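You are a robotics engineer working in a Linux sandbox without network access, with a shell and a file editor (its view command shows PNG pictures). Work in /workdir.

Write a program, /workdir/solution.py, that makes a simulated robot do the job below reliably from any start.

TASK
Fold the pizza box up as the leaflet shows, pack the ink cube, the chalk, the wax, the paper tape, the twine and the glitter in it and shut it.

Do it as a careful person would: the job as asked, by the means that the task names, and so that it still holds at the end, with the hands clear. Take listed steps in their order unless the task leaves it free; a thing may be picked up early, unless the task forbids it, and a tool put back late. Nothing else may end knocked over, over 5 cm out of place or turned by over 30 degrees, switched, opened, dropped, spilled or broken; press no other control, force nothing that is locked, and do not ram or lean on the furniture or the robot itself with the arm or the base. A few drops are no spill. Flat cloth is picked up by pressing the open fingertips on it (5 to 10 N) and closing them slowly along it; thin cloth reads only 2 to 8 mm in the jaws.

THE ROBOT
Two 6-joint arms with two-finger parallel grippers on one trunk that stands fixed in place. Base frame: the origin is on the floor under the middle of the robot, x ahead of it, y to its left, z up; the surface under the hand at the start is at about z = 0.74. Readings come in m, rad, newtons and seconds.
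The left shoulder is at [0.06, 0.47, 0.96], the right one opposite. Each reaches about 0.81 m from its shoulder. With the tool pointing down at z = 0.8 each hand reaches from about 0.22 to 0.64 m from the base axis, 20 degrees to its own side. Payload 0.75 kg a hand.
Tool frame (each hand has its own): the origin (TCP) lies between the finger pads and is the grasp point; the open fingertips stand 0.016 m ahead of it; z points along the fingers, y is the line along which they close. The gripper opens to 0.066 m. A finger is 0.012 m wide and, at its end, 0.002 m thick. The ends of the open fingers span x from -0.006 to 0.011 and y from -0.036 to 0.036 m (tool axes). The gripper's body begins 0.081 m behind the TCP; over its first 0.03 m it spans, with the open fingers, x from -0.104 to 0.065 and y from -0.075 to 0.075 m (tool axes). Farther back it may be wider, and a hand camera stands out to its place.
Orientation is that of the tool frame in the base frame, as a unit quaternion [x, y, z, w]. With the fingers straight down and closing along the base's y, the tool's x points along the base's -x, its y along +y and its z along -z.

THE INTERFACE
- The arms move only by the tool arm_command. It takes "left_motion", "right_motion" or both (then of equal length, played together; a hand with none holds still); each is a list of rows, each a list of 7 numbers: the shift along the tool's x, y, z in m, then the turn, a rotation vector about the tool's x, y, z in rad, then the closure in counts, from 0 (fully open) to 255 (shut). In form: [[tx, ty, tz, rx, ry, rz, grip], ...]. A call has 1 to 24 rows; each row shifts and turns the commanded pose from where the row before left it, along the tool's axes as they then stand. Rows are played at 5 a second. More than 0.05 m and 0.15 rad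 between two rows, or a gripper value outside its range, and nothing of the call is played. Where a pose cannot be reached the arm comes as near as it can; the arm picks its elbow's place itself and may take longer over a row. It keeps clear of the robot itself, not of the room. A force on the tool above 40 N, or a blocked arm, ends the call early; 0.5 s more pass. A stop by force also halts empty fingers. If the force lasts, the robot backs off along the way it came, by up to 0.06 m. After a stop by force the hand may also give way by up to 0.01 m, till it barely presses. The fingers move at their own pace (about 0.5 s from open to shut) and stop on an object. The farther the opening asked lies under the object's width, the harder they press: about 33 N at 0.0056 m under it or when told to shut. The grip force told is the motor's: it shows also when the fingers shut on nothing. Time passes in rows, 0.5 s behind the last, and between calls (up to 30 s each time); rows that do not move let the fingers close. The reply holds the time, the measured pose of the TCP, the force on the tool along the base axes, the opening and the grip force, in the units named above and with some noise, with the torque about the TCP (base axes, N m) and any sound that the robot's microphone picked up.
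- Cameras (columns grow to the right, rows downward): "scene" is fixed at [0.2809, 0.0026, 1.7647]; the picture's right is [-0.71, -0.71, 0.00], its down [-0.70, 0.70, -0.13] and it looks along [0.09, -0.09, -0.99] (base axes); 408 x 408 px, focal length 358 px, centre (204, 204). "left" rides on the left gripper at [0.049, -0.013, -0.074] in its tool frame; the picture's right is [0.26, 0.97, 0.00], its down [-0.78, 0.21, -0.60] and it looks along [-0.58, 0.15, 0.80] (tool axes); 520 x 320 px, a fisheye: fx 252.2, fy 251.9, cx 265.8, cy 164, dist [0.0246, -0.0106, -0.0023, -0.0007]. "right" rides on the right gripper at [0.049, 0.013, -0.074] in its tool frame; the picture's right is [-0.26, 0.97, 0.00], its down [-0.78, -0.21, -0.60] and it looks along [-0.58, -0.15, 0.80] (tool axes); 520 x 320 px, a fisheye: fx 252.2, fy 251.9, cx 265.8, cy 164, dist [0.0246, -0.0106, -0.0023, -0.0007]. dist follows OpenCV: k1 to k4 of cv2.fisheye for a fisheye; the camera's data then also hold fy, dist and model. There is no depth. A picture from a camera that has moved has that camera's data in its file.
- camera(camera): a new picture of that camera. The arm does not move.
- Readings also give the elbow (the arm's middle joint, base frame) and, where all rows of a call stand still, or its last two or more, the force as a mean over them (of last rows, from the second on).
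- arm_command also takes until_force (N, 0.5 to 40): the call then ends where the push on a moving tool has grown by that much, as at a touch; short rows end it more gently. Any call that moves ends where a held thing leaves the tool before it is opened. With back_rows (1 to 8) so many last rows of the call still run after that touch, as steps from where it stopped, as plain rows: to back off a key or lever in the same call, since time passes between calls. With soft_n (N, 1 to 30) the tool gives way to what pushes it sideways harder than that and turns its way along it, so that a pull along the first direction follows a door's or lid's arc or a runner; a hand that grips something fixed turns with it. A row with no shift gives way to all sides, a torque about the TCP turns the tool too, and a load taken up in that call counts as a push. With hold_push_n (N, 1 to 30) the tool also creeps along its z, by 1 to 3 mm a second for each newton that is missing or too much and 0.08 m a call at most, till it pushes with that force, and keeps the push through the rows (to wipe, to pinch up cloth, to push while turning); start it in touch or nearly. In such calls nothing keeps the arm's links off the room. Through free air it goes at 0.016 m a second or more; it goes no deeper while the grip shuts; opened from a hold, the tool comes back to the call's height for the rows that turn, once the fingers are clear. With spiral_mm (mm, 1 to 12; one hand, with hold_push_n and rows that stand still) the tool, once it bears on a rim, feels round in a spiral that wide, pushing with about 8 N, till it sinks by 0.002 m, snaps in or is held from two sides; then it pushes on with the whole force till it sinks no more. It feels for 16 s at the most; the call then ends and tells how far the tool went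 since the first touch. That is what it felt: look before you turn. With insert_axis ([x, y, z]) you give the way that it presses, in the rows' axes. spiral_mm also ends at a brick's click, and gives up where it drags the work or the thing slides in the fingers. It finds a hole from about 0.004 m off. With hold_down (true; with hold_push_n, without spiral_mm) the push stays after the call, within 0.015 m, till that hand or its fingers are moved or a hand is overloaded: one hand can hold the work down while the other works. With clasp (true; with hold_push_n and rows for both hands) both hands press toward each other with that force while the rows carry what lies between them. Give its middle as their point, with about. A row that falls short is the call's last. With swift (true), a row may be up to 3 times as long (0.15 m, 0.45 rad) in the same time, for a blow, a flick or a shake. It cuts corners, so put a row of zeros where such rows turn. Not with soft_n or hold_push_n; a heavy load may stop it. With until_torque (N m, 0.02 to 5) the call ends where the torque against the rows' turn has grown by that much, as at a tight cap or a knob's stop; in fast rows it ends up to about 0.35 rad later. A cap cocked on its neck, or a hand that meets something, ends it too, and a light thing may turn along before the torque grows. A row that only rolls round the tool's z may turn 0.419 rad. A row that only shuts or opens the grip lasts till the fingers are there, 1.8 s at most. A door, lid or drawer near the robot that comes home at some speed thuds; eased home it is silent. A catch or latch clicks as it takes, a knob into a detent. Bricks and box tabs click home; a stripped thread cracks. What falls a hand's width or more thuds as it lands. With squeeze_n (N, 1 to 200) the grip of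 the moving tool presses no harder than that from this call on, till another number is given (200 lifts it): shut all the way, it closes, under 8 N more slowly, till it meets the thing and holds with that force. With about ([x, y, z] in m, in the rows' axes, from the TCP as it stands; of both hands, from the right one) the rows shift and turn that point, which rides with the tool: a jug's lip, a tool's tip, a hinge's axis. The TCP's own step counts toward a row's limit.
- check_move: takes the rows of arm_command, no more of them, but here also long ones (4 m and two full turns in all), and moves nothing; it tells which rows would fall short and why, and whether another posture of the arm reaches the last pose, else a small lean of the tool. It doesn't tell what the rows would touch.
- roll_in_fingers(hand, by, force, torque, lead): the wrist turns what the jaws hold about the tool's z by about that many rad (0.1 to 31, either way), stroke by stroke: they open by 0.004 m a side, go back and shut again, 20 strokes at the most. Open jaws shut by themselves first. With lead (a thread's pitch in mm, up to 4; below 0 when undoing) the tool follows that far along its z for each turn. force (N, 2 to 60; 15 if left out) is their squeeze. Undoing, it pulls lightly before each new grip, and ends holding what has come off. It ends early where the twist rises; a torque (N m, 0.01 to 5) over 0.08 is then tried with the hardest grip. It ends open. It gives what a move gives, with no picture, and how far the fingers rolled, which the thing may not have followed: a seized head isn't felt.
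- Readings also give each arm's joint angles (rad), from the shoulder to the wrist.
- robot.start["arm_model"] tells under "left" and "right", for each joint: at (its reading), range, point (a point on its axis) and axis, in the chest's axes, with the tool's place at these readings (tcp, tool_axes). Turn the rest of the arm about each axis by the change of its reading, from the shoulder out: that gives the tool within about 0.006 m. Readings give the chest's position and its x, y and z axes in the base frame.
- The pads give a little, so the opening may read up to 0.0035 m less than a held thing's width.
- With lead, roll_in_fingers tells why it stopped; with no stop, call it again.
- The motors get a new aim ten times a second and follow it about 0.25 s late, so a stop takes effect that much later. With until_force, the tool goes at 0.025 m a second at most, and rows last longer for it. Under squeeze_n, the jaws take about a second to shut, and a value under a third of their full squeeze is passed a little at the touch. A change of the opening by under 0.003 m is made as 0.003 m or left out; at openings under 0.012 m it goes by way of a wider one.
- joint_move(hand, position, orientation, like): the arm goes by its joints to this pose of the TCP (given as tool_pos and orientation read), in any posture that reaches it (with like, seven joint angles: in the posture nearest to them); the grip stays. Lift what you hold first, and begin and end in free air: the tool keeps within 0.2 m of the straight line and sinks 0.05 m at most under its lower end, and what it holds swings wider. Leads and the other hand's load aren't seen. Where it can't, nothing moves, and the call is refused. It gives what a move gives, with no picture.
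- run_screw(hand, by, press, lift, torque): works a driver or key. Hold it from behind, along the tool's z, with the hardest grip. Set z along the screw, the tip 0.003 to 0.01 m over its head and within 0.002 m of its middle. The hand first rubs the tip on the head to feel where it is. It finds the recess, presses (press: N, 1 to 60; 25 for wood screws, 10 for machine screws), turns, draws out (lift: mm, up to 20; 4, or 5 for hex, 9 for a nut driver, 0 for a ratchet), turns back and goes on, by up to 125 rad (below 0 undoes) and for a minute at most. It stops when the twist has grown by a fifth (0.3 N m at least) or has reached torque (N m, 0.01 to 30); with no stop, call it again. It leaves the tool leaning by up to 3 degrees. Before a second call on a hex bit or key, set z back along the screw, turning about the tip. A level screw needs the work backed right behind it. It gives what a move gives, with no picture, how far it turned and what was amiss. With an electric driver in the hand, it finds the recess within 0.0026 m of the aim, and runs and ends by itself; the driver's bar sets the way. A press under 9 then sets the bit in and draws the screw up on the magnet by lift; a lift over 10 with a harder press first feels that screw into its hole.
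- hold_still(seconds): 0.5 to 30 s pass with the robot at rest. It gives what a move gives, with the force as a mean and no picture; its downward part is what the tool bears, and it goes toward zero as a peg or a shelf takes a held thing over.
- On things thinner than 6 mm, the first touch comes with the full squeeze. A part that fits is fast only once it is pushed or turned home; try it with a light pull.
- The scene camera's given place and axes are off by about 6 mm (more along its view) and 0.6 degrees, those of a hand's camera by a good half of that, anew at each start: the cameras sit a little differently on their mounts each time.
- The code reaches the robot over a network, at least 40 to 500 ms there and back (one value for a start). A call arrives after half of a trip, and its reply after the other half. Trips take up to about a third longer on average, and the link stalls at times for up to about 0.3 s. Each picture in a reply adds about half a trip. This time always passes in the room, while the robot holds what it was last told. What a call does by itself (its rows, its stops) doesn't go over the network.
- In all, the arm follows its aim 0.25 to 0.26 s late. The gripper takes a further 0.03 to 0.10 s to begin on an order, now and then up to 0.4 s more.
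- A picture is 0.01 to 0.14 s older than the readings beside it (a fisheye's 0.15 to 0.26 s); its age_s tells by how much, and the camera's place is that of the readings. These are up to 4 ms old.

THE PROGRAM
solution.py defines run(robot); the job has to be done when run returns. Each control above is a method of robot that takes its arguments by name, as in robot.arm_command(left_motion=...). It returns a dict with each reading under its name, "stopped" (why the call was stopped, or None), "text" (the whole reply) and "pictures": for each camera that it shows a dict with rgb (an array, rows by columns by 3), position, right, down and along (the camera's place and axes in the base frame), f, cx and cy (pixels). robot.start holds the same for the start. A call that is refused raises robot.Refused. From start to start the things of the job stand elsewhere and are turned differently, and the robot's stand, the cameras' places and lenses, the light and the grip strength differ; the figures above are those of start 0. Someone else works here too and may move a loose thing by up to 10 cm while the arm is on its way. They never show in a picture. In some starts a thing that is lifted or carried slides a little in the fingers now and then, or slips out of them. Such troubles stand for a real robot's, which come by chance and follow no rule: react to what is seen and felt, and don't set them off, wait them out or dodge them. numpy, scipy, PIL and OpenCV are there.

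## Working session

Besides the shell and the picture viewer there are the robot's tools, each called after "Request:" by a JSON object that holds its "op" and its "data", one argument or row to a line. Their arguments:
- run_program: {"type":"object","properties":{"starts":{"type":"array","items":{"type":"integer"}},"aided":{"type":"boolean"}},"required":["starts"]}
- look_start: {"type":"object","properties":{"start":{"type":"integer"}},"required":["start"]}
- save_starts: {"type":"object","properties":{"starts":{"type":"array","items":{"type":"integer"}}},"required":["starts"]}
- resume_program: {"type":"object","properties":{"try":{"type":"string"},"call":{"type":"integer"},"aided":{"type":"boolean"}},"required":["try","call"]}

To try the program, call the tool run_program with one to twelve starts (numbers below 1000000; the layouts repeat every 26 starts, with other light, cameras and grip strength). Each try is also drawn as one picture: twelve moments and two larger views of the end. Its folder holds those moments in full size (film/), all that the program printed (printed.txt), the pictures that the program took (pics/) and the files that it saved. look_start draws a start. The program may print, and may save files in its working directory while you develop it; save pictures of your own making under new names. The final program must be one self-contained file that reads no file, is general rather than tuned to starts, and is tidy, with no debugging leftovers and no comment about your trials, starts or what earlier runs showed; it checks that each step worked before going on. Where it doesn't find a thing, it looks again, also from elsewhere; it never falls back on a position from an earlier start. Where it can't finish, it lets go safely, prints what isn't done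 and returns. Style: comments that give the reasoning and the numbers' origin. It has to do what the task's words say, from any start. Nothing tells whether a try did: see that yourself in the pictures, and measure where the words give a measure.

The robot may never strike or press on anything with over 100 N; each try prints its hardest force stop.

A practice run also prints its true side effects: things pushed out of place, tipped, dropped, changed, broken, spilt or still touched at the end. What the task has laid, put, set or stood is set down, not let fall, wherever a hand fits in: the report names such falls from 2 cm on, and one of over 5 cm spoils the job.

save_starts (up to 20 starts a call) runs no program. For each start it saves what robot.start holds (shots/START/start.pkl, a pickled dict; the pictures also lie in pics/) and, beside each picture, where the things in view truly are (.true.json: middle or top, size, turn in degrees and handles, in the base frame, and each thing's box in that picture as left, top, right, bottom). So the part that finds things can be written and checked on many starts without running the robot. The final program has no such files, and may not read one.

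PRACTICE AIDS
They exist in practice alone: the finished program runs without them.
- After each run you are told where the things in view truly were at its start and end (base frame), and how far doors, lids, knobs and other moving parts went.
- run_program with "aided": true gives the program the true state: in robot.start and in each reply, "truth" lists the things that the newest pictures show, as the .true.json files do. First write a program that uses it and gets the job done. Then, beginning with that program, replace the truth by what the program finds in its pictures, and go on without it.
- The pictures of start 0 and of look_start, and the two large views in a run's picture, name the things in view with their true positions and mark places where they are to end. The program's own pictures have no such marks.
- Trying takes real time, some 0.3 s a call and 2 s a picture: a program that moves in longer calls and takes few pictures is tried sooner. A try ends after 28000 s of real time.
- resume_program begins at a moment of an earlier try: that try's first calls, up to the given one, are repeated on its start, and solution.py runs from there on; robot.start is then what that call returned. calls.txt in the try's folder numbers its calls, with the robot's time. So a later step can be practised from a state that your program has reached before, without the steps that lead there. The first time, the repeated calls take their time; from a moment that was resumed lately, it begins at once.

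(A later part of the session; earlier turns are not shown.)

Request:
{"op": "run_program", "data": {
  "starts": [86,87,88,89,90,91,92,93,94,95,96,97]
}}

```text
start 86: the program ran to its end; ended at 1418 s after 609 calls; force stops 0; side effects: none; picture: runs/123_start86/film.png
truly, at the start (base frame, m): pizza box middle [0.327, 0.049, 0.741], turned -99.0 degrees; ink cube middle [0.526, 0.234, 0.757], turned 52.0 degrees; pizza box inside top [0.328, 0.048, 0.743], turned -99.0 degrees; chalk middle [0.464, 0.275, 0.757], turned 57.0 degrees; wax middle [0.401, 0.316, 0.757], turned 62.0 degrees; paper tape middle [0.52, -0.164, 0.757], turned 129.0 degrees; twine middle [0.466, -0.216, 0.757], turned 134.0 degrees; glitter middle [0.412, -0.268, 0.757], turned 139.0 degrees; pizza box right side middle [0.311, -0.056, 0.741], turned to 0.0 degrees (shut 90.0, open 0.0); pizza box right back ear middle [0.398, -0.069, 0.741], turned to 0.0 degrees (shut 90.0, open 0.0); pizza box right front ear middle [0.222, -0.043, 0.741], turned to 0.0 degrees (shut 90.0, open 0.0); pizza box left side middle [0.342, 0.154, 0.741], turned to 0.0 degrees (shut 90.0, open 0.0); pizza box left front ear middle [0.253, 0.167, 0.741], turned to 0.0 degrees (shut 90.0, open 0.0); second narrow board middle [0.466, -0.216, 0.744], turned 134.0 degrees; pizza box right lid wing middle [0.485, -0.073, 0.741], turned to 0.0 degrees (shut 90.0, open 0.0); pizza box back wall middle [0.414, 0.035, 0.741], turned to -0.0 degrees (shut 90.0, open 0.0)
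truly, at the end (base frame, m): pizza box middle [0.332, 0.005, 0.741], turned -88.0 degrees; pizza box inside top [0.334, 0.005, 0.743], turned -88.0 degrees; first narrow board middle [0.464, 0.275, 0.744], turned 57.0 degrees; second narrow board middle [0.464, -0.217, 0.744], turned 134.0 degrees
truly, parts that move: pizza box right side turns from 90 (shut) to 0 (open) degrees: 0 at the start, 0 to 145.8 on the way, 89.7 at the end; pizza box right back ear turns from 90 (shut) to 0 (open) degrees: 0 at the start, -27.1 to 151.5 on the way, 89.3 at the end; pizza box right front ear turns from 90 (shut) to 0 (open) degrees: 0 at the start, -27.2 to 151.5 on the way, 89.5 at the end; pizza box left side turns from 90 (shut) to 0 (open) degrees: 0 at the start, 0 to 146 on the way, 89.7 at the end; pizza box left front ear turns from 90 (shut) to 0 (open) degrees: 0 at the start, -27.7 to 151.5 on the way, 89.5 at the end; pizza box right lid wing turns from 90 (shut) to 0 (open) degrees: 0 at the start, 0 to 171.1 on the way, 96.6 at the end; pizza box back wall turns from 90 (shut) to 0 (open) degrees: -0 at the start, -0.4 to 90.6 on the way, 87 at the end; pizza box front wall turns from 90 (shut) to 0 (open) degrees: -0 at the start, -0.1 to 91.3 on the way, 89.2 at the end
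The box is folded, packed and shut.

start 87: the program ran to its end; ended at 1327 s after 590 calls; force stops 0; side effects: none; picture: runs/123_start87/film.png
truly, at the start (base frame, m): pizza box middle [0.313, 0.031, 0.741], turned -120.0 degrees; ink cube middle [0.334, 0.274, 0.757], turned -105.0 degrees; pizza box inside top [0.315, 0.03, 0.743], turned -120.0 degrees; chalk middle [0.408, 0.261, 0.757], turned -100.0 degrees; wax middle [0.481, 0.248, 0.757], turned -95.0 degrees; paper tape middle [0.536, -0.322, 0.757], turned 49.0 degrees; twine middle [0.475, -0.278, 0.757], turned 54.0 degrees; glitter middle [0.414, -0.234, 0.757], turned 59.0 degrees; pizza box left front ear middle [0.288, 0.168, 0.741], turned to 0.0 degrees (shut 90.0, open 0.0); pizza box right lid wing middle [0.418, -0.139, 0.741], turned to 0.0 degrees (shut 90.0, open 0.0); pizza box left side middle [0.366, 0.123, 0.741], turned to 0.0 degrees (shut 90.0, open 0.0); pizza box right back ear middle [0.338, -0.104, 0.741], turned to 0.0 degrees (shut 90.0, open 0.0); pizza box front wall middle [0.236, 0.075, 0.741], turned to -0.0 degrees (shut 90.0, open 0.0); pizza box wall top middle [0.216, 0.086, 0.741], turned to -0.0 degrees (shut 90.0, open 0.0); second narrow board middle [0.475, -0.278, 0.744], turned 54.0 degrees; first narrow board middle [0.408, 0.261, 0.744], turned -100.0 degrees
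truly, at the end (base frame, m): pizza box middle [0.301, 0.019, 0.741], turned -107.0 degrees; ink cube middle [0.295, 0.074, 0.752], turned -109.0 degrees; pizza box inside top [0.303, 0.018, 0.743], turned -107.0 degrees; chalk middle [0.348, 0.058, 0.752], turned -108.0 degrees; wax middle [0.333, 0.011, 0.752], turned -110.0 degrees; paper tape middle [0.262, -0.021, 0.752], turned 60.0 degrees; twine middle [0.32, -0.041, 0.752], turned 53.0 degrees; glitter middle [0.278, 0.024, 0.752], turned 72.0 degrees; first narrow board middle [0.408, 0.261, 0.744], turned -100.0 degrees; second narrow board middle [0.472, -0.277, 0.744], turned 54.0 degrees; yellow gift box middle [0.57, 0.768, 0.774], turned -81.0 degrees
truly, parts that move: pizza box left front ear turns from 90 (shut) to 0 (open) degrees: 0 at the start, -53.7 to 150.3 on the way, 89.5 at the end; pizza box right lid wing turns from 90 (shut) to 0 (open) degrees: 0 at the start, 0 to 170.4 on the way, 96.1 at the end; pizza box left side turns from 90 (shut) to 0 (open) degrees: 0 at the start, 0 to 153.2 on the way, 89 at the end; pizza box right back ear turns from 90 (shut) to 0 (open) degrees: 0 at the start, -28.2 to 151.6 on the way, 89.3 at the end; pizza box front wall turns from 90 (shut) to 0 (open) degrees: -0 at the start, -0 to 91 on the way, 89.2 at the end; pizza box wall top turns from 90 (shut) to 0 (open) degrees: -0 at the start, -0 to 98.4 on the way, 90.5 at the end; pizza box lid turns from 90 (shut) to 0 (open) degrees: 0 at the start, -0.4 to 96 on the way, 96 at the end; pizza box right side turns from 90 (shut) to 0 (open) degrees: 0 at the start, 0 to 146.7 on the way, 89.7 at the end
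The box is folded, packed and shut.

start 88: the program ran to its end; ended at 1518 s after 579 calls; force stops 0; side effects: none; picture: runs/123_start88/film.png
truly, at the start (base frame, m): pizza box middle [0.35, 0.01, 0.741], turned -67.0 degrees; ink cube middle [0.568, 0.267, 0.757], turned 89.0 degrees; pizza box inside top [0.351, 0.011, 0.743], turned -67.0 degrees; chalk middle [0.493, 0.261, 0.757], turned 94.0 degrees; wax middle [0.418, 0.255, 0.757], turned 99.0 degrees; paper tape middle [0.307, -0.247, 0.757], turned -98.0 degrees; twine middle [0.381, -0.25, 0.757], turned -93.0 degrees; glitter middle [0.456, -0.254, 0.757], turned -88.0 degrees; pizza box left back ear middle [0.39, 0.141, 0.741], turned to 0.0 degrees (shut 90.0, open 0.0); pizza box right front ear middle [0.307, -0.122, 0.741], turned to 0.0 degrees (shut 90.0, open 0.0); pizza box right side middle [0.391, -0.088, 0.741], turned to 0.0 degrees (shut 90.0, open 0.0); pizza box left side middle [0.309, 0.108, 0.741], turned to 0.0 degrees (shut 90.0, open 0.0); pizza box left lid wing middle [0.474, 0.166, 0.741], turned to 0.0 degrees (shut 90.0, open 0.0); pizza box front wall middle [0.268, -0.024, 0.741], turned to -0.0 degrees (shut 90.0, open 0.0); pizza box wall top middle [0.247, -0.033, 0.741], turned to -0.0 degrees (shut 90.0, open 0.0); first narrow board middle [0.493, 0.261, 0.744], turned 94.0 degrees
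truly, at the end (base frame, m): pizza box middle [0.327, 0.013, 0.741], turned -87.0 degrees; pizza box inside top [0.328, 0.013, 0.743], turned -87.0 degrees; second narrow board middle [0.381, -0.25, 0.744], turned -93.0 degrees; first narrow board middle [0.493, 0.261, 0.744], turned 94.0 degrees; yellow gift box middle [0.57, 0.768, 0.774], turned -81.0 degrees
truly, parts that move: pizza box left back ear turns from 90 (shut) to 0 (open) degrees: 0 at the start, -44.6 to 150.6 on the way, 89.3 at the end; pizza box right front ear turns from 90 (shut) to 0 (open) degrees: 0 at the start, -31.4 to 150.6 on the way, 89.5 at the end; pizza box right side turns from 90 (shut) to 0 (open) degrees: 0 at the start, 0 to 147.4 on the way, 89.7 at the end; pizza box left side turns from 90 (shut) to 0 (open) degrees: 0 at the start, 0 to 150.7 on the way, 89.7 at the end; pizza box left lid wing turns from 90 (shut) to 0 (open) degrees: 0 at the start, 0 to 167.6 on the way, 96.3 at the end; pizza box front wall turns from 90 (shut) to 0 (open) degrees: -0 at the start, -0 to 90.9 on the way, 89.2 at the end; pizza box wall top turns from 90 (shut) to 0 (open) degrees: -0 at the start, -0 to 98.5 on the way, 92.2 at the end; pizza box inner wall turns from 90 (shut) to 0 (open) degrees: 0 at the start, -1.3 to 110.8 on the way, 86.8 at the end
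The box is folded, packed and shut.

start 89: the program ran to its end; ended at 1693 s after 659 calls; force stops 0; side effects: none; picture: runs/123_start89/film.png
truly, at the start (base frame, m): pizza box middle [0.342, 0.032, 0.742], turned -98.0 degrees; ink cube middle [0.548, 0.268, 0.757], turned 53.0 degrees; pizza box inside top [0.344, 0.032, 0.743], turned -98.0 degrees; chalk middle [0.484, 0.307, 0.757], turned 58.0 degrees; wax middle [0.42, 0.347, 0.757], turned 63.0 degrees; paper tape middle [0.398, -0.159, 0.758], turned -162.0 degrees; twine middle [0.428, -0.228, 0.758], turned -157.0 degrees; glitter middle [0.457, -0.297, 0.758], turned -152.0 degrees; first narrow board middle [0.484, 0.307, 0.744], turned 58.0 degrees; pizza box left side middle [0.357, 0.137, 0.742], turned to 0.0 degrees (shut 90.0, open 0.0); pizza box left back ear middle [0.444, 0.125, 0.741], turned to 0.0 degrees (shut 90.0, open 0.0); pizza box right side middle [0.327, -0.073, 0.742], turned to -0.0 degrees (shut 90.0, open 0.0); pizza box left front ear middle [0.267, 0.15, 0.742], turned to -0.0 degrees (shut 90.0, open 0.0); pizza box right back ear middle [0.415, -0.085, 0.741], turned to -0.0 degrees (shut 90.0, open 0.0); pizza box right front ear middle [0.238, -0.06, 0.742], turned to 0.0 degrees (shut 90.0, open 0.0); pizza box left lid wing middle [0.528, 0.104, 0.742], turned to 0.0 degrees (shut 90.0, open 0.0)
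truly, at the end (base frame, m): pizza box middle [0.321, -0.007, 0.741], turned -83.0 degrees; pizza box inside top [0.323, -0.007, 0.743], turned -83.0 degrees; first narrow board middle [0.484, 0.307, 0.744], turned 58.0 degrees; second narrow board middle [0.428, -0.228, 0.744], turned -157.0 degrees
truly, parts that move: pizza box left side turns from 90 (shut) to 0 (open) degrees: 0 at the start, 0 to 147.4 on the way, 89.2 at the end; pizza box left back ear turns from 90 (shut) to 0 (open) degrees: 0 at the start, -31.3 to 150.7 on the way, 86 at the end; pizza box right side turns from 90 (shut) to 0 (open) degrees: -0 at the start, -0 to 146.7 on the way, 89.7 at the end; pizza box left front ear turns from 90 (shut) to 0 (open) degrees: -0 at the start, -31.3 to 150.1 on the way, 89.5 at the end; pizza box right back ear turns from 90 (shut) to 0 (open) degrees: -0 at the start, -28.1 to 151.6 on the way, 89.3 at the end; pizza box right front ear turns from 90 (shut) to 0 (open) degrees: 0 at the start, -28.2 to 151 on the way, 89.5 at the end; pizza box left lid wing turns from 90 (shut) to 0 (open) degrees: 0 at the start, 0 to 166.6 on the way, 90.6 at the end; pizza box back wall turns from 90 (shut) to 0 (open) degrees: 0 at the start, -0.3 to 90.6 on the way, 87 at the end
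fold the right wing up: its edge slipped off the finger
fold the right wing up: not as it should be yet
fold the left wing up: not as it should be yet
pack the ink cube: the box is not to be made out
The box is folded, packed and shut.

start 90: the program ran to its end; ended at 1352 s after 582 calls; force stops 0; side effects: none; picture: runs/123_start90/film.png
truly, at the start (base frame, m): pizza box middle [0.36, 0.059, 0.741], turned -97.0 degrees; ink cube middle [0.402, 0.259, 0.757], turned 39.0 degrees; pizza box inside top [0.362, 0.059, 0.743], turned -97.0 degrees; chalk middle [0.351, 0.313, 0.757], turned 44.0 degrees; wax middle [0.299, 0.367, 0.757], turned 49.0 degrees; paper tape middle [0.5, -0.153, 0.757], turned -177.0 degrees; twine middle [0.51, -0.227, 0.757], turned -172.0 degrees; glitter middle [0.52, -0.301, 0.757], turned -167.0 degrees; pizza box right side middle [0.348, -0.047, 0.741], turned to 0.0 degrees (shut 90.0, open 0.0); pizza box right back ear middle [0.435, -0.057, 0.741], turned to 0.0 degrees (shut 90.0, open 0.0); pizza box right front ear middle [0.258, -0.036, 0.741], turned to 0.0 degrees (shut 90.0, open 0.0); first narrow board middle [0.351, 0.313, 0.744], turned 44.0 degrees; pizza box left side middle [0.373, 0.164, 0.741], turned to 0.0 degrees (shut 90.0, open 0.0); pizza box left front ear middle [0.284, 0.175, 0.741], turned to 0.0 degrees (shut 90.0, open 0.0); pizza box left back ear middle [0.46, 0.153, 0.741], turned to 0.0 degrees (shut 90.0, open 0.0); pizza box back wall middle [0.448, 0.048, 0.741], turned to -0.0 degrees (shut 90.0, open 0.0)
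truly, at the end (base frame, m): pizza box middle [0.321, -0.008, 0.741], turned -83.0 degrees; pizza box inside top [0.322, -0.008, 0.743], turned -83.0 degrees; first narrow board middle [0.35, 0.313, 0.744], turned 44.0 degrees; second narrow board middle [0.51, -0.227, 0.744], turned -172.0 degrees
truly, parts that move: pizza box right side turns from 90 (shut) to 0 (open) degrees: 0 at the start, 0 to 146.5 on the way, 90.5 at the end; pizza box right back ear turns from 90 (shut) to 0 (open) degrees: 0 at the start, -27.9 to 150.6 on the way, 89.3 at the end; pizza box right front ear turns from 90 (shut) to 0 (open) degrees: 0 at the start, -27.9 to 151.6 on the way, 89.5 at the end; pizza box left side turns from 90 (shut) to 0 (open) degrees: 0 at the start, 0 to 148.9 on the way, 89.7 at the end; pizza box left front ear turns from 90 (shut) to 0 (open) degrees: 0 at the start, -37.4 to 150.7 on the way, 89.5 at the end; pizza box left back ear turns from 90 (shut) to 0 (open) degrees: 0 at the start, -37.4 to 151.8 on the way, 89.3 at the end; pizza box back wall turns from 90 (shut) to 0 (open) degrees: -0 at the start, -0.6 to 90.6 on the way, 86.9 at the end; pizza box front wall turns from 90 (shut) to 0 (open) degrees: -0 at the start, -0.1 to 91.2 on the way, 89.2 at the end
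The box is folded, packed and shut.

start 91: the program ran to its end; ended at 1448 s after 589 calls; force stops 0; side effects: none; picture: runs/123_start91/film.png
truly, at the start (base frame, m): pizza box middle [0.37, 0.01, 0.742], turned -56.0 degrees; ink cube middle [0.54, 0.382, 0.758], turned 137.0 degrees; pizza box inside top [0.371, 0.011, 0.743], turned -56.0 degrees; chalk middle [0.494, 0.323, 0.757], turned 142.0 degrees; wax middle [0.448, 0.264, 0.757], turned 147.0 degrees; paper tape middle [0.433, -0.171, 0.758], turned 171.0 degrees; twine middle [0.427, -0.246, 0.758], turned 176.0 degrees; glitter middle [0.421, -0.321, 0.758], turned -179.0 degrees; pizza box left back ear middle [0.383, 0.147, 0.742], turned to 0.0 degrees (shut 90.0, open 0.0); pizza box left lid wing middle [0.46, 0.188, 0.741], turned to -0.0 degrees (shut 90.0, open 0.0); pizza box right front ear middle [0.356, -0.128, 0.741], turned to 0.0 degrees (shut 90.0, open 0.0); pizza box left side middle [0.31, 0.097, 0.742], turned to 0.0 degrees (shut 90.0, open 0.0); pizza box front wall middle [0.297, -0.04, 0.741], turned to 0.0 degrees (shut 90.0, open 0.0); pizza box wall top middle [0.278, -0.053, 0.741], turned to 0.0 degrees (shut 90.0, open 0.0); pizza box inner wall middle [0.259, -0.066, 0.741], turned to 0.0 degrees (shut 90.0, open 0.0); pizza box right side middle [0.43, -0.078, 0.741], turned to -0.0 degrees (shut 90.0, open 0.0)
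truly, at the end (base frame, m): pizza box middle [0.329, -0.01, 0.741], turned -93.0 degrees; ink cube middle [0.309, 0.034, 0.752], turned 86.0 degrees; pizza box inside top [0.33, -0.01, 0.743], turned -93.0 degrees; wax middle [0.359, -0.013, 0.752], turned 177.0 degrees; paper tape middle [0.307, -0.057, 0.752], turned 178.0 degrees; twine middle [0.362, -0.059, 0.752], turned -172.0 degrees; glitter middle [0.307, -0.007, 0.752], turned 178.0 degrees; second narrow board middle [0.428, -0.248, 0.744], turned 175.0 degrees; first narrow board middle [0.54, 0.335, 0.744], turned 160.0 degrees
truly, parts that move: pizza box left back ear turns from 90 (shut) to 0 (open) degrees: 0 at the start, -27.4 to 151.1 on the way, 89.3 at the end; pizza box left lid wing turns from 90 (shut) to 0 (open) degrees: -0 at the start, -0.1 to 165.1 on the way, 91.6 at the end; pizza box right front ear turns from 90 (shut) to 0 (open) degrees: 0 at the start, -27.9 to 151.3 on the way, 89.5 at the end; pizza box left side turns from 90 (shut) to 0 (open) degrees: 0 at the start, 0 to 145.9 on the way, 90.6 at the end; pizza box front wall turns from 90 (shut) to 0 (open) degrees: 0 at the start, -0.1 to 91.4 on the way, 89.2 at the end; pizza box wall top turns from 90 (shut) to 0 (open) degrees: 0 at the start, 0 to 86.7 on the way, 86 at the end; pizza box inner wall turns from 90 (shut) to 0 (open) degrees: 0 at the start, 0 to 119.9 on the way, 93 at the end; pizza box right side turns from 90 (shut) to 0 (open) degrees: -0 at the start, -0 to 146.2 on the way, 89.7 at the end
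The box is folded, packed and shut.

start 92: the program ran to its end; ended at 1434 s after 627 calls; force stops 0; side effects: none; picture: runs/123_start92/film.png
truly, at the start (base frame, m): pizza box middle [0.348, 0.047, 0.741], turned -82.0 degrees; ink cube middle [0.475, 0.248, 0.757], turned -98.0 degrees; pizza box inside top [0.35, 0.047, 0.743], turned -82.0 degrees; chalk middle [0.55, 0.244, 0.757], turned -93.0 degrees; wax middle [0.625, 0.239, 0.757], turned -88.0 degrees; paper tape middle [0.563, -0.152, 0.757], turned 166.0 degrees; twine middle [0.552, -0.226, 0.757], turned 171.0 degrees; glitter middle [0.54, -0.3, 0.757], turned 176.0 degrees; pizza box right side middle [0.363, -0.058, 0.741], turned to 0.0 degrees (shut 90.0, open 0.0); pizza box right front ear middle [0.274, -0.07, 0.741], turned to 0.0 degrees (shut 90.0, open 0.0); pizza box left side middle [0.333, 0.152, 0.741], turned to 0.0 degrees (shut 90.0, open 0.0); pizza box right back ear middle [0.45, -0.045, 0.741], turned to 0.0 degrees (shut 90.0, open 0.0); pizza box left front ear middle [0.244, 0.139, 0.741], turned to 0.0 degrees (shut 90.0, open 0.0); pizza box front wall middle [0.26, 0.035, 0.741], turned to -0.0 degrees (shut 90.0, open 0.0); pizza box left back ear middle [0.421, 0.164, 0.741], turned to 0.0 degrees (shut 90.0, open 0.0); pizza box wall top middle [0.238, 0.031, 0.741], turned to -0.0 degrees (shut 90.0, open 0.0)
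truly, at the end (base frame, m): pizza box middle [0.287, -0.009, 0.741], turned -80.0 degrees; pizza box inside top [0.289, -0.009, 0.743], turned -80.0 degrees; first narrow board middle [0.55, 0.244, 0.744], turned -93.0 degrees; second narrow board middle [0.552, -0.226, 0.744], turned 171.0 degrees
truly, parts that move: pizza box right side turns from 90 (shut) to 0 (open) degrees: 0 at the start, 0 to 145 on the way, 89.7 at the end; pizza box right front ear turns from 90 (shut) to 0 (open) degrees: 0 at the start, -25 to 148.2 on the way, 89.5 at the end; pizza box left side turns from 90 (shut) to 0 (open) degrees: 0 at the start, 0 to 151.2 on the way, 89.7 at the end; pizza box right back ear turns from 90 (shut) to 0 (open) degrees: 0 at the start, -25 to 151.8 on the way, 89.3 at the end; pizza box left front ear turns from 90 (shut) to 0 (open) degrees: 0 at the start, -46.5 to 151.5 on the way, 89.5 at the end; pizza box front wall turns from 90 (shut) to 0 (open) degrees: -0 at the start, -0.1 to 91.5 on the way, 89.2 at the end; pizza box left back ear turns from 90 (shut) to 0 (open) degrees: 0 at the start, -46.5 to 151 on the way, 84.6 at the end; pizza box wall top turns from 90 (shut) to 0 (open) degrees: -0 at the start, -0 to 98.1 on the way, 89.5 at the end
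The box is folded, packed and shut.

start 93: the program ran to its end; ended at 1427 s after 600 calls; force stops 0; side effects: none; picture: runs/123_start93/film.png
truly, at the start (base frame, m): pizza box middle [0.378, -0.116, 0.741], turned -109.0 degrees; ink cube middle [0.296, 0.113, 0.757], turned -100.0 degrees; pizza box inside top [0.38, -0.117, 0.743], turned -109.0 degrees; chalk middle [0.371, 0.106, 0.757], turned -95.0 degrees; wax middle [0.446, 0.1, 0.757], turned -90.0 degrees; paper tape middle [0.352, -0.314, 0.757], turned -128.0 degrees; twine middle [0.415, -0.355, 0.757], turned -123.0 degrees; glitter middle [0.478, -0.396, 0.757], turned -118.0 degrees; pizza box right side middle [0.343, -0.216, 0.741], turned to 0.0 degrees (shut 90.0, open 0.0); pizza box left front ear middle [0.328, 0.014, 0.741], turned to 0.0 degrees (shut 90.0, open 0.0); pizza box right back ear middle [0.426, -0.245, 0.741], turned to 0.0 degrees (shut 90.0, open 0.0); pizza box right front ear middle [0.258, -0.186, 0.741], turned to 0.0 degrees (shut 90.0, open 0.0); pizza box inner wall middle [0.252, -0.072, 0.741], turned to 0.0 degrees (shut 90.0, open 0.0); pizza box wall top middle [0.273, -0.079, 0.741], turned to -0.0 degrees (shut 90.0, open 0.0); pizza box front wall middle [0.294, -0.087, 0.741], turned to -0.0 degrees (shut 90.0, open 0.0); first narrow board middle [0.371, 0.106, 0.744], turned -95.0 degrees
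truly, at the end (base frame, m): pizza box middle [0.326, -0.041, 0.741], turned -91.0 degrees; ink cube middle [0.306, 0.008, 0.752], turned -91.0 degrees; pizza box inside top [0.328, -0.041, 0.743], turned -91.0 degrees; wax middle [0.304, -0.037, 0.752], turned -93.0 degrees; paper tape middle [0.364, -0.092, 0.752], turned -114.0 degrees; twine middle [0.304, -0.089, 0.752], turned -124.0 degrees; glitter middle [0.362, -0.041, 0.752], turned -118.0 degrees; second narrow board middle [0.415, -0.355, 0.744], turned -123.0 degrees; pizza box right side middle [0.325, -0.128, 0.761], turned to 89.7 degrees (shut 90.0, open 0.0); pizza box right lid wing middle [0.33, -0.123, 0.763], turned to 90.0 degrees (shut 90.0, open 0.0)
truly, parts that move: pizza box right side turns from 90 (shut) to 0 (open) degrees: 0 at the start, 0 to 146.8 on the way, 89.7 at the end; pizza box left front ear turns from 90 (shut) to 0 (open) degrees: 0 at the start, -25.7 to 150.5 on the way, 89.5 at the end; pizza box right back ear turns from 90 (shut) to 0 (open) degrees: 0 at the start, -28.6 to 150.8 on the way, 84.4 at the end; pizza box right front ear turns from 90 (shut) to 0 (open) degrees: 0 at the start, -28.7 to 150.6 on the way, 89.5 at the end; pizza box inner wall turns from 90 (shut) to 0 (open) degrees: 0 at the start, -0.1 to 118.9 on the way, 92.4 at the end; pizza box wall top turns from 90 (shut) to 0 (open) degrees: -0 at the start, -0.1 to 88.7 on the way, 86.5 at the end; pizza box front wall turns from 90 (shut) to 0 (open) degrees: -0 at the start, -0 to 91.7 on the way, 89.2 at the end; pizza box back wall turns from 90 (shut) to 0 (open) degrees: -0 at the start, -0.2 to 90.6 on the way, 86.9 at the end
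The box is folded, packed and shut.

start 94: the program ran to its end; ended at 1549 s after 645 calls; force stops 1, the hardest at 40 N; side effects: none; picture: runs/123_start94/film.png
truly, at the start (base frame, m): pizza box middle [0.397, -0.113, 0.741], turned -122.0 degrees; ink cube middle [0.595, 0.163, 0.757], turned 91.0 degrees; pizza box inside top [0.398, -0.114, 0.743], turned -122.0 degrees; chalk middle [0.521, 0.156, 0.757], turned 96.0 degrees; wax middle [0.446, 0.148, 0.757], turned 101.0 degrees; paper tape middle [0.315, -0.325, 0.757], turned -149.0 degrees; twine middle [0.358, -0.386, 0.757], turned -144.0 degrees; glitter middle [0.402, -0.447, 0.757], turned -139.0 degrees; second narrow board middle [0.358, -0.386, 0.744], turned -144.0 degrees; pizza box right back ear middle [0.415, -0.249, 0.741], turned to 0.0 degrees (shut 90.0, open 0.0); pizza box right lid wing middle [0.493, -0.288, 0.741], turned to 0.0 degrees (shut 90.0, open 0.0); pizza box left front ear middle [0.377, 0.025, 0.741], turned to 0.0 degrees (shut 90.0, open 0.0); pizza box right side middle [0.34, -0.203, 0.741], turned to 0.0 degrees (shut 90.0, open 0.0); pizza box wall top middle [0.302, -0.053, 0.741], turned to -0.0 degrees (shut 90.0, open 0.0); pizza box inner wall middle [0.283, -0.041, 0.741], turned to 0.0 degrees (shut 90.0, open 0.0); pizza box front wall middle [0.321, -0.065, 0.741], turned to -0.0 degrees (shut 90.0, open 0.0)
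truly, at the end (base frame, m): pizza box middle [0.302, -0.004, 0.741], turned -88.0 degrees; pizza box inside top [0.304, -0.004, 0.743], turned -88.0 degrees; chalk middle [0.275, 0.046, 0.752], turned 91.0 degrees; wax middle [0.277, -0.005, 0.752], turned 91.0 degrees; paper tape middle [0.281, -0.052, 0.752], turned -148.0 degrees; twine middle [0.339, -0.052, 0.752], turned -144.0 degrees; glitter middle [0.336, -0.001, 0.752], turned -137.0 degrees; second narrow board middle [0.358, -0.386, 0.744], turned -144.0 degrees
truly, parts that move: pizza box right back ear turns from 90 (shut) to 0 (open) degrees: 0 at the start, -38.7 to 151.6 on the way, 85.5 at the end; pizza box right lid wing turns from 90 (shut) to 0 (open) degrees: 0 at the start, 0 to 164.9 on the way, 90.7 at the end; pizza box left front ear turns from 90 (shut) to 0 (open) degrees: 0 at the start, -24.4 to 150.6 on the way, 89.5 at the end; pizza box right side turns from 90 (shut) to 0 (open) degrees: 0 at the start, 0 to 149.2 on the way, 89.3 at the end; pizza box wall top turns from 90 (shut) to 0 (open) degrees: -0 at the start, -0.1 to 97.9 on the way, 92.1 at the end; pizza box inner wall turns from 90 (shut) to 0 (open) degrees: 0 at the start, -1.5 to 117.9 on the way, 86.8 at the end; pizza box front wall turns from 90 (shut) to 0 (open) degrees: -0 at the start, -0 to 91.1 on the way, 89.2 at the end; pizza box back wall turns from 90 (shut) to 0 (open) degrees: -0 at the start, -0.4 to 90.6 on the way, 86.9 at the end
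fold the right side up: stopped in row 18 (left hand): the force on the tool passed its limit at 40 N (the readings are from after the stop)
fold the left wing up: not as it should be yet
The box is folded, packed and shut.

start 95: the program ran to its end; ended at 1275 s after 522 calls; force stops 0; side effects: none; picture: runs/123_start95/film.png
truly, at the start (base frame, m): pizza box middle [0.351, 0.067, 0.742], turned -80.0 degrees; ink cube middle [0.368, 0.248, 0.758], turned -71.0 degrees; pizza box inside top [0.353, 0.067, 0.743], turned -80.0 degrees; chalk middle [0.437, 0.278, 0.757], turned -66.0 degrees; wax middle [0.505, 0.308, 0.757], turned -61.0 degrees; paper tape middle [0.411, -0.283, 0.757], turned -58.0 degrees; twine middle [0.471, -0.237, 0.757], turned -53.0 degrees; glitter middle [0.53, -0.192, 0.757], turned -48.0 degrees; pizza box left side middle [0.332, 0.172, 0.742], turned to -0.0 degrees (shut 90.0, open 0.0); pizza box left back ear middle [0.419, 0.187, 0.742], turned to 0.0 degrees (shut 90.0, open 0.0); first narrow board middle [0.437, 0.278, 0.744], turned -67.0 degrees; pizza box left front ear middle [0.244, 0.156, 0.741], turned to 0.0 degrees (shut 90.0, open 0.0); pizza box back wall middle [0.438, 0.083, 0.742], turned to -0.0 degrees (shut 90.0, open 0.0); pizza box left lid wing middle [0.506, 0.193, 0.741], turned to 0.0 degrees (shut 90.0, open 0.0); pizza box right side middle [0.369, -0.037, 0.742], turned to -0.0 degrees (shut 90.0, open 0.0); pizza box right front ear middle [0.281, -0.053, 0.742], turned to -0.0 degrees (shut 90.0, open 0.0)
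truly, at the end (base frame, m): pizza box middle [0.343, -0.003, 0.741], turned -96.0 degrees; ink cube middle [0.364, 0.252, 0.757], turned -72.0 degrees; pizza box inside top [0.344, -0.003, 0.743], turned -96.0 degrees; chalk middle [0.436, 0.279, 0.757], turned -66.0 degrees; wax middle [0.504, 0.308, 0.757], turned -61.0 degrees; paper tape middle [0.411, -0.283, 0.757], turned -58.0 degrees; twine middle [0.471, -0.237, 0.757], turned -53.0 degrees; glitter middle [0.53, -0.192, 0.757], turned -48.0 degrees; first narrow board middle [0.436, 0.277, 0.744], turned -66.0 degrees; second narrow board middle [0.471, -0.237, 0.744], turned -53.0 degrees
truly, parts that move: pizza box left side turns from 90 (shut) to 0 (open) degrees: -0 at the start, -0 to 150.7 on the way, 89.1 at the end; pizza box left back ear turns from 90 (shut) to 0 (open) degrees: 0 at the start, -44.7 to 144.6 on the way, 84 at the end; pizza box left front ear turns from 90 (shut) to 0 (open) degrees: 0 at the start, -44.7 to 149.8 on the way, 89.5 at the end; pizza box back wall turns from 90 (shut) to 0 (open) degrees: -0 at the start, -0.3 to 60.3 on the way, 38 at the end; pizza box left lid wing turns from 90 (shut) to 0 (open) degrees: 0 at the start, 0 to 167.7 on the way, 91.2 at the end; pizza box right side turns from 90 (shut) to 0 (open) degrees: -0 at the start, -0.1 to 147.5 on the way, 89.4 at the end; pizza box right front ear turns from 90 (shut) to 0 (open) degrees: -0 at the start, -31.8 to 150.9 on the way, 89.5 at the end; pizza box right back ear turns from 90 (shut) to 0 (open) degrees: 0 at the start, -31.8 to 151.2 on the way, 85.2 at the end
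fold the right side up: its edge slipped off the finger
pack the ink cube: it found no way there; nothing moved
pack the ink cube: it found no way there; nothing moved
pack the ink cube: it found no way there; nothing moved
pack the ink cube: it found no way there; nothing moved
pack the ink cube: it found no way there; nothing moved
pack the ink cube: it found no way there; nothing moved
Not done: pack the ink cube; pack the chalk; pack the wax; pack the paper tape; pack the twine; pack the glitter; see that all is in the box; shut the lid

start 96: the program ran to its end; ended at 1397 s after 606 calls; force stops 0; side effects: none; picture: runs/123_start96/film.png
truly, at the start (base frame, m): pizza box middle [0.369, -0.066, 0.741], turned -106.0 degrees; ink cube middle [0.56, 0.133, 0.757], turned 88.0 degrees; pizza box inside top [0.371, -0.067, 0.743], turned -106.0 degrees; chalk middle [0.485, 0.129, 0.757], turned 93.0 degrees; wax middle [0.411, 0.125, 0.757], turned 98.0 degrees; paper tape middle [0.528, -0.403, 0.757], turned 74.0 degrees; twine middle [0.454, -0.389, 0.757], turned 79.0 degrees; glitter middle [0.38, -0.375, 0.757], turned 84.0 degrees; pizza box left front ear middle [0.312, 0.061, 0.741], turned to 0.0 degrees (shut 90.0, open 0.0); pizza box left side middle [0.399, 0.036, 0.741], turned to 0.0 degrees (shut 90.0, open 0.0); pizza box front wall middle [0.284, -0.042, 0.741], turned to -0.0 degrees (shut 90.0, open 0.0); pizza box wall top middle [0.262, -0.035, 0.741], turned to -0.0 degrees (shut 90.0, open 0.0); pizza box inner wall middle [0.24, -0.029, 0.741], turned to 0.0 degrees (shut 90.0, open 0.0); pizza box left back ear middle [0.483, 0.011, 0.741], turned to 0.0 degrees (shut 90.0, open 0.0); first narrow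 board middle [0.485, 0.129, 0.744], turned 93.0 degrees; pizza box right back ear middle [0.425, -0.192, 0.741], turned to 0.0 degrees (shut 90.0, open 0.0)
truly, at the end (base frame, m): pizza box middle [0.324, -0.006, 0.741], turned -103.0 degrees; ink cube middle [0.316, 0.05, 0.752], turned -14.0 degrees; pizza box inside top [0.326, -0.006, 0.743], turned -103.0 degrees; chalk middle [0.368, 0.033, 0.752], turned 167.0 degrees; wax middle [0.302, -0.003, 0.752], turned 77.0 degrees; paper tape middle [0.294, -0.046, 0.752], turned 91.0 degrees; twine middle [0.349, -0.06, 0.752], turned 78.0 degrees; glitter middle [0.36, -0.014, 0.752], turned 101.0 degrees; second narrow board middle [0.454, -0.389, 0.744], turned 79.0 degrees; yellow gift box middle [0.57, 0.668, 0.774], turned -81.0 degrees
truly, parts that move: pizza box left front ear turns from 90 (shut) to 0 (open) degrees: 0 at the start, -27.9 to 152.5 on the way, 89.5 at the end; pizza box left side turns from 90 (shut) to 0 (open) degrees: 0 at the start, 0 to 146.2 on the way, 89.7 at the end; pizza box front wall turns from 90 (shut) to 0 (open) degrees: -0 at the start, -0.1 to 91 on the way, 89.2 at the end; pizza box wall top turns from 90 (shut) to 0 (open) degrees: -0 at the start, -0 to 98 on the way, 90.7 at the end; pizza box inner wall turns from 90 (shut) to 0 (open) degrees: 0 at the start, 0 to 118.9 on the way, 88.3 at the end; pizza box left back ear turns from 90 (shut) to 0 (open) degrees: 0 at the start, -27.9 to 151.5 on the way, 89.3 at the end; pizza box right back ear turns from 90 (shut) to 0 (open) degrees: 0 at the start, -29 to 150.4 on the way, 84.6 at the end; pizza box right side turns from 90 (shut) to 0 (open) degrees: 0 at the start, 0 to 146.8 on the way, 89 at the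 end
The box is folded, packed and shut.

start 97: the program ran to its end; ended at 1762 s after 635 calls; force stops 0; side effects: none; picture: runs/123_start97/film.png
truly, at the start (base frame, m): pizza box middle [0.345, -0.093, 0.741], turned -73.0 degrees; ink cube middle [0.62, 0.111, 0.757], turned 71.0 degrees; pizza box inside top [0.347, -0.092, 0.743], turned -73.0 degrees; chalk middle [0.548, 0.129, 0.757], turned 76.0 degrees; wax middle [0.475, 0.147, 0.757], turned 81.0 degrees; paper tape middle [0.477, -0.346, 0.757], turned -115.0 degrees; twine middle [0.547, -0.371, 0.757], turned -110.0 degrees; glitter middle [0.618, -0.397, 0.757], turned -105.0 degrees; pizza box right side middle [0.376, -0.195, 0.741], turned to 0.0 degrees (shut 90.0, open 0.0); pizza box right back ear middle [0.46, -0.169, 0.741], turned to 0.0 degrees (shut 90.0, open 0.0); second narrow board middle [0.547, -0.371, 0.744], turned -110.0 degrees; pizza box right front ear middle [0.289, -0.22, 0.741], turned to 0.0 degrees (shut 90.0, open 0.0); pizza box right lid wing middle [0.54, -0.136, 0.741], turned to 0.0 degrees (shut 90.0, open 0.0); pizza box left side middle [0.315, 0.009, 0.741], turned to 0.0 degrees (shut 90.0, open 0.0); pizza box back wall middle [0.43, -0.068, 0.741], turned to -0.0 degrees (shut 90.0, open 0.0); pizza box left front ear middle [0.229, -0.017, 0.741], turned to 0.0 degrees (shut 90.0, open 0.0)
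truly, at the end (base frame, m): pizza box middle [0.318, -0.009, 0.741], turned -92.0 degrees; pizza box inside top [0.319, -0.009, 0.743], turned -92.0 degrees; chalk middle [0.297, 0.043, 0.752], turned 87.0 degrees; wax middle [0.298, -0.007, 0.752], turned 87.0 degrees; paper tape middle [0.292, -0.058, 0.752], turned -117.0 degrees; twine middle [0.352, -0.061, 0.752], turned -98.0 degrees; glitter middle [0.351, -0.012, 0.752], turned -107.0 degrees; second narrow board middle [0.546, -0.371, 0.744], turned -110.0 degrees
truly, parts that move: pizza box right side turns from 90 (shut) to 0 (open) degrees: 0 at the start, 0 to 145.8 on the way, 89.3 at the end; pizza box right back ear turns from 90 (shut) to 0 (open) degrees: 0 at the start, -27.2 to 151.5 on the way, 86.2 at the end; pizza box right front ear turns from 90 (shut) to 0 (open) degrees: 0 at the start, -27.3 to 150.8 on the way, 89.5 at the end; pizza box right lid wing turns from 90 (shut) to 0 (open) degrees: 0 at the start, 0 to 167 on the way, 91.2 at the end; pizza box left side turns from 90 (shut) to 0 (open) degrees: 0 at the start, 0 to 146.5 on the way, 88.8 at the end; pizza box back wall turns from 90 (shut) to 0 (open) degrees: -0 at the start, -0.4 to 90.7 on the way, 89.2 at the end; pizza box left front ear turns from 90 (shut) to 0 (open) degrees: 0 at the start, -27.9 to 151.5 on the way, 89.5 at the end; pizza box front wall turns from 90 (shut) to 0 (open) degrees: -0 at the start, -0 to 91.2 on the way, 89.2 at the end
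fold the left wing up: not as it should be yet
make room for the lid: the left hand does not make out the box
The box is folded, packed and shut.
```

```bash
cd /workdir && ls runs/123_start95 | head -20; tail -75 runs/123_start95/calls.txt | cut -c1-200; cat src/50_hands.py
```

```text
calls.txt
film
film.png
pics
printed.txt
solution.py
442 1019.5 s arm_command
443 1022.1 s hold_still
444 1024.9 s arm_command
445 1026.5 s arm_command
446 1026.5 s camera
447 1028.9 s arm_command
448 1051.0 s arm_command
449 1052.0 s arm_command
450 1056.8 s arm_command
451 1056.9 s camera
452 1057.2 s camera
453 1059.7 s arm_command
454 1062.5 s arm_command
455 1065.9 s arm_command
456 1067.7 s arm_command
457 1069.2 s arm_command
458 1069.3 s camera
459 1075.6 s arm_command
460 1081.1 s arm_command
461 1082.2 s arm_command
462 1082.3 s camera
463 1084.6 s arm_command
464 1085.8 s arm_command
465 1091.2 s arm_command
466 1094.8 s arm_command
467 1094.9 s camera
468 1095.2 s camera
469 1101.3 s arm_command
470 1106.7 s arm_command
471 1108.9 s arm_command
472 1111.4 s hold_still
473 1115.4 s arm_command
474 1117.2 s arm_command
475 1117.2 s camera
476 1119.7 s arm_command
477 1126.0 s arm_command
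478 1127.6 s arm_command
479 1132.8 s arm_command
480 1133.7 s joint_move
481 1138.7 s arm_command
482 1138.8 s camera
483 1153.1 s arm_command
484 1153.2 s camera
485 1158.8 s arm_command
486 1161.8 s arm_command
487 1162.6 s joint_move
488 1166.1 s arm_command
489 1166.1 s camera
490 1180.3 s arm_command
491 1180.3 s camera
492 1186.0 s arm_command
493 1189.1 s arm_command
494 1189.9 s joint_move
495 1193.3 s arm_command
496 1193.4 s camera
497 1208.1 s arm_command
498 1208.2 s camera
499 1213.8 s arm_command
500 1216.4 s arm_command
501 1217.2 s joint_move
502 1220.0 s arm_command
503 1220.1 s camera
504 1234.2 s arm_command
505 1234.2 s camera
506 1239.7 s arm_command
507 1242.9 s arm_command
508 1243.8 s joint_move
509 1247.2 s arm_command
510 1247.3 s camera
511 1261.7 s arm_command
512 1261.8 s camera
513 1267.5 s arm_command
514 1270.5 s arm_command
515 1271.4 s joint_move
516 1274.8 s arm_command


# ---------------------------------------------------------------- moving

def line(start, end, step=0.03):
    """Aims on the straight way from one aim to another, the last included."""
    rotation = turn_of(end.R @ start.R.T)
    count = int(max(np.linalg.norm(end.p - start.p) / step, np.linalg.norm(rotation) / 0.12)) + 1
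    return [Aim(start.p + (end.p - start.p) * s, turn(rotation * s) @ start.R,
                start.width + (end.width - start.width) * s, end.push) for s in np.arange(1, count + 1) / count]


def swing(arm, start, end):
    """Aims on the way that turns each joint evenly from one aim to another."""
    (a, b), _ = arm.chain.solve(np.array([start.p, end.p]), np.array([start.R, end.R]))
    count = int(np.abs(b - a).max() / 0.11) + 1
    places, axes, _, _ = arm.chain.links(np.linspace(a, b, count + 1)[1:])
    return [Aim(p, R, end.width) for p, R in zip(places, axes)]


def raised(aim, height):
    return Aim(aim.p + UP * height, aim.R, aim.width)


def backed(aim, distance):
    return Aim(aim.p - aim.R[:, 2] * distance, aim.R, aim.width)


def staying(push):
    """The aim of a hand that stays where it is and only changes its push."""
    return Aim(None, None, None, push)


def through(aims, step=0.03):
    """Aims on the straight ways from each of these aims to the next."""
    return [aim for start, end in zip(aims, aims[1:]) for aim in line(start, end, step)]


class Hands:
    """Both arms and the robot that moves them."""

    def __init__(self, robot):
        self.robot = robot
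        self.arms = {name: Arm(name, robot.start) for name in ("left", "right")}
        self.left, self.right = self.arms["left"], self.arms["right"]
        self.heard = ""

    def other(self, arm):
        return self.right if arm is self.left else self.left

    def take(self, reply):
        for arm in self.arms.values():
            arm.read(reply)
        self.heard += reply.get("heard") or ""
        return reply

    def jump(self, arm, aim):
        """Go to an aim in free air by the robot's own planner. This also sets the command to a known pose."""
        arm.restart(arm.solve([aim])[0][0] - arm.offset)
        at, axes, _, _ = arm.chain.links(arm.command, np.zeros(3))
        self.take(self.robot.joint_move(hand=arm.name, position=at.tolist(),
                                        orientation=Rotation.from_matrix(axes).as_quat().tolist(),
                                        like=np.insert(arm.command, 2, 0.0).tolist()))
        arm.in_step = True

    def follow(self, paths, rest=0, **options):
        """Play a list of aims for one or both arms together, one a row, then `rest` rows that stand still."""
        commands = {arm: arm.commands(aims) for arm, aims in paths.items()}
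        rows = []
        for i in range(max(map(len, commands.values())) + rest):
            due = {arm: c[min(i, len(c) - 1)] for arm, c in commands.items()}
            sizes = [np.linalg.norm(arm.step(q), axis=1) / [0.045, 0.135] for arm, (q, _) in due.items()]
            for left in range(int(np.max(sizes)) + 1, 0, -1):
                rows.append({arm: (arm.row(arm.command + (q - arm.command) / left, width), arm.command) for arm, (q, width) in due.items()})
        for i in range(0, len(rows), 24):
            motions = {arm.name + "_motion": [row[arm][0] for row in rows[i:i + 24]] for arm in paths}
            reply = self.take(self.robot.arm_command(**motions, **options))
            if reply["stopped"]:
                self.start_anew()
                raise (Slipped if "left the tool" in reply["stopped"] else Failed)(reply["stopped"].split(";")[0])
            short = re.search(r"(\w+ hand) out of reach.*?row (\d+)", reply["text"])
            if short:                                # that row was the last one played
                for arm, (_, command) in rows[i + int(short[2]) - 1].items():
                    arm.set_out(arm.now)
                    arm.command, arm.in_step = command, False
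                raise FellShort(f"the {short[1]} fell short")

    def start_anew(self):
        """After a stop the robot has dropped both commands, and goes on from about where the hands are."""
        for arm in self.arms.values():
            arm.restart(arm.q)

    def rub(self, paths, rest=0, **options):
        """Play aims along which card may come between the pads and leave them again. The robot takes that for a slip
        and ends the call, so the calls are kept short."""
        count = max(map(len, paths.values()))
        for i in range(0, count, 4):
            with suppress(Slipped):
                self.follow({arm: aims[i:i + 4] for arm, aims in paths.items()}, rest * (i + 4 >= count), **options)

    def move(self, arm, *aims, step=0.03, **options):
        """Go straight from aim to aim."""
        self.follow({arm: through([arm.goal, *aims], step)}, **options)

    def wait(self, seconds):
        self.take(self.robot.hold_still(seconds=seconds))

    def picture(self, camera):
        return self.robot.camera(camera=camera)["pictures"][camera]
```

View /workdir/runs/123_start95/film.png

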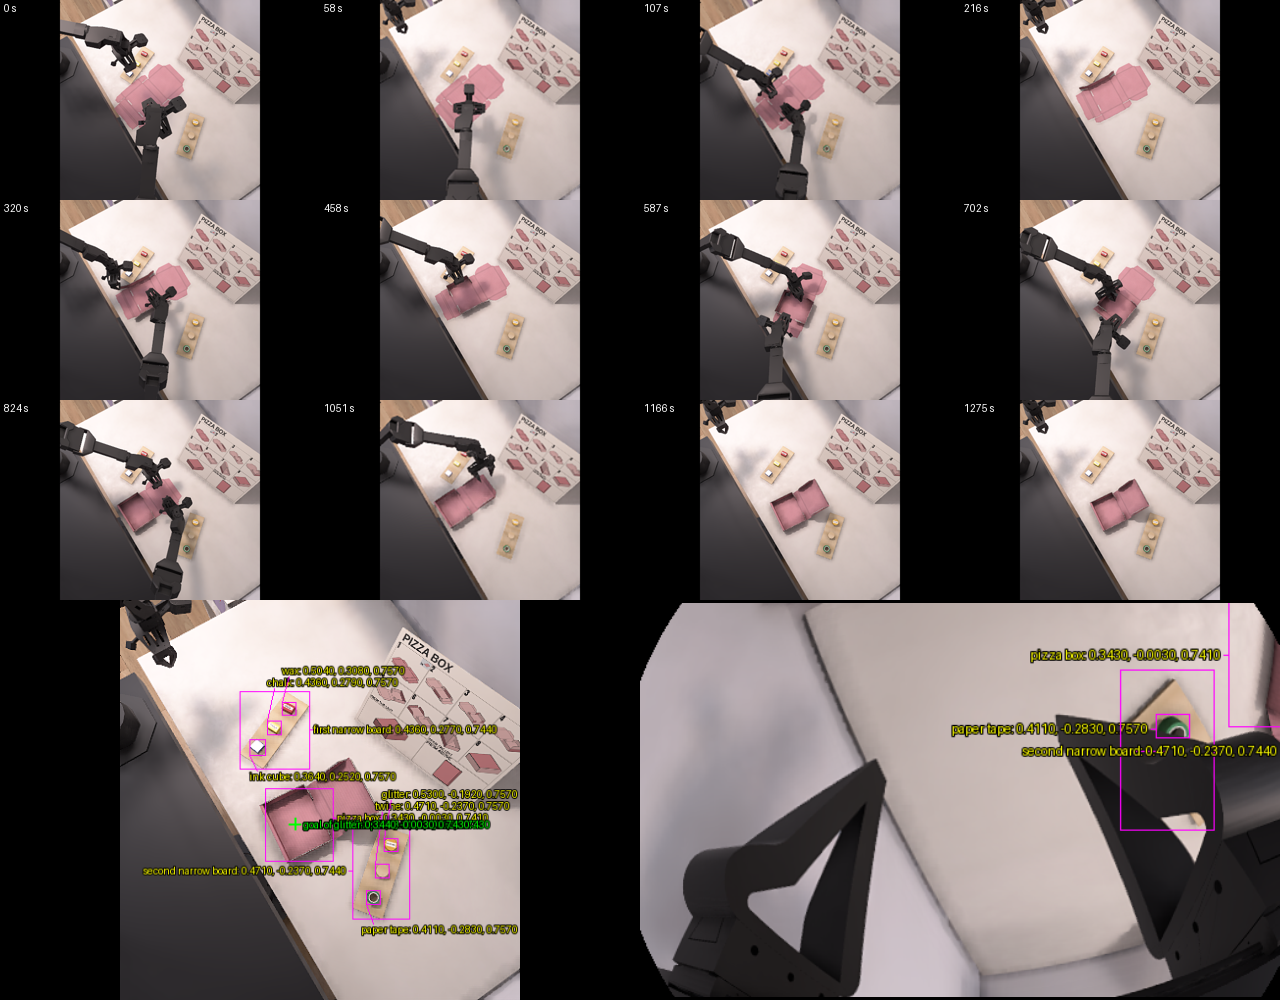

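View /workdir/runs/123_start91/film.png

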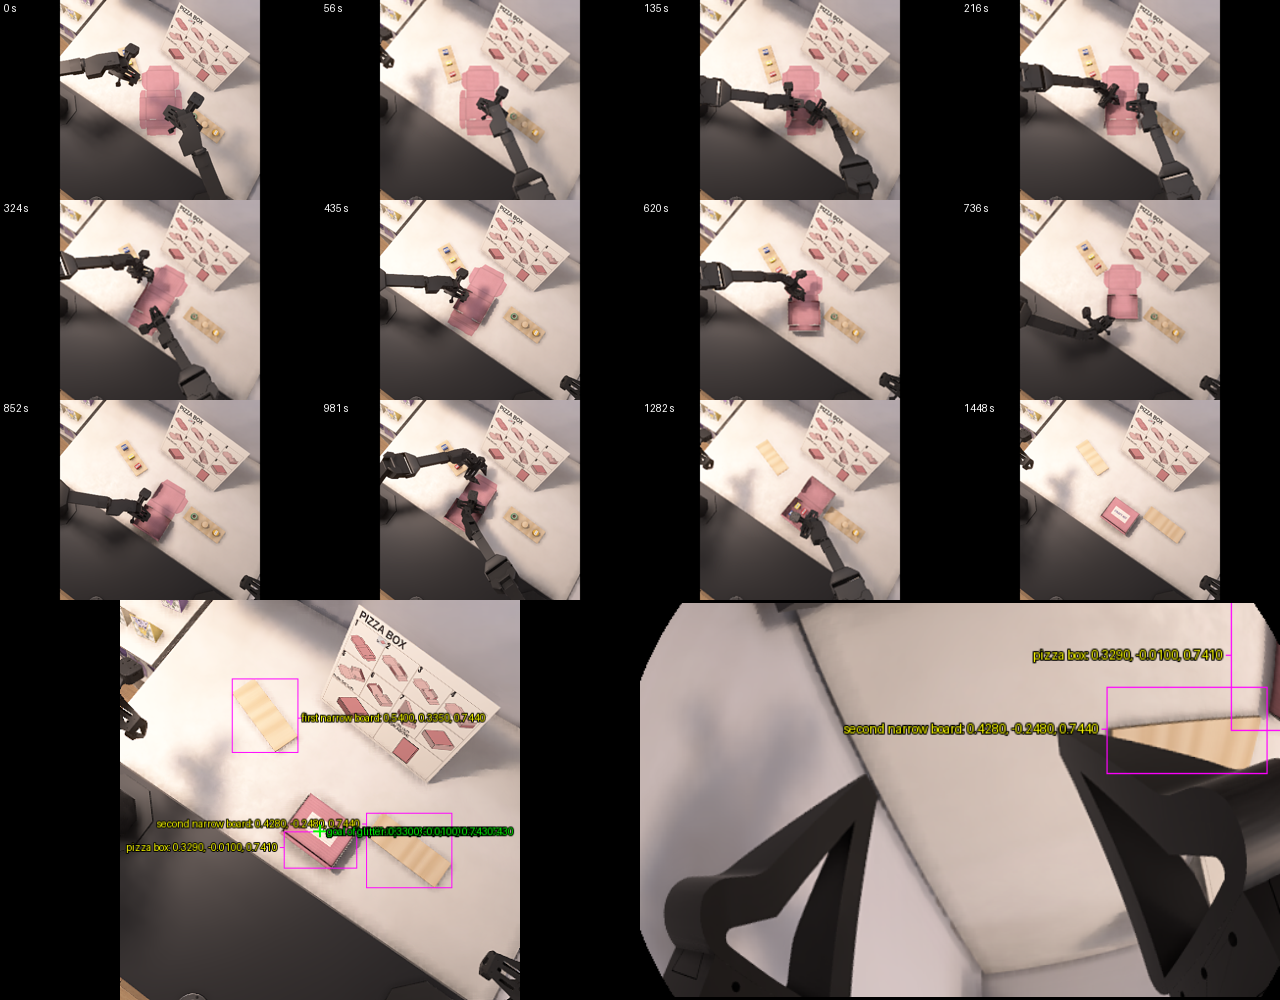

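Request:
{"op": "save_starts", "data": {
  "starts": [95,91]
}}

```text
shots/95: start.pkl, pics/000_scene.true.json, pics/000_right.true.json, pics/000_left.true.json
shots/91: start.pkl, pics/000_scene.true.json, pics/000_right.true.json, pics/000_left.true.json
```

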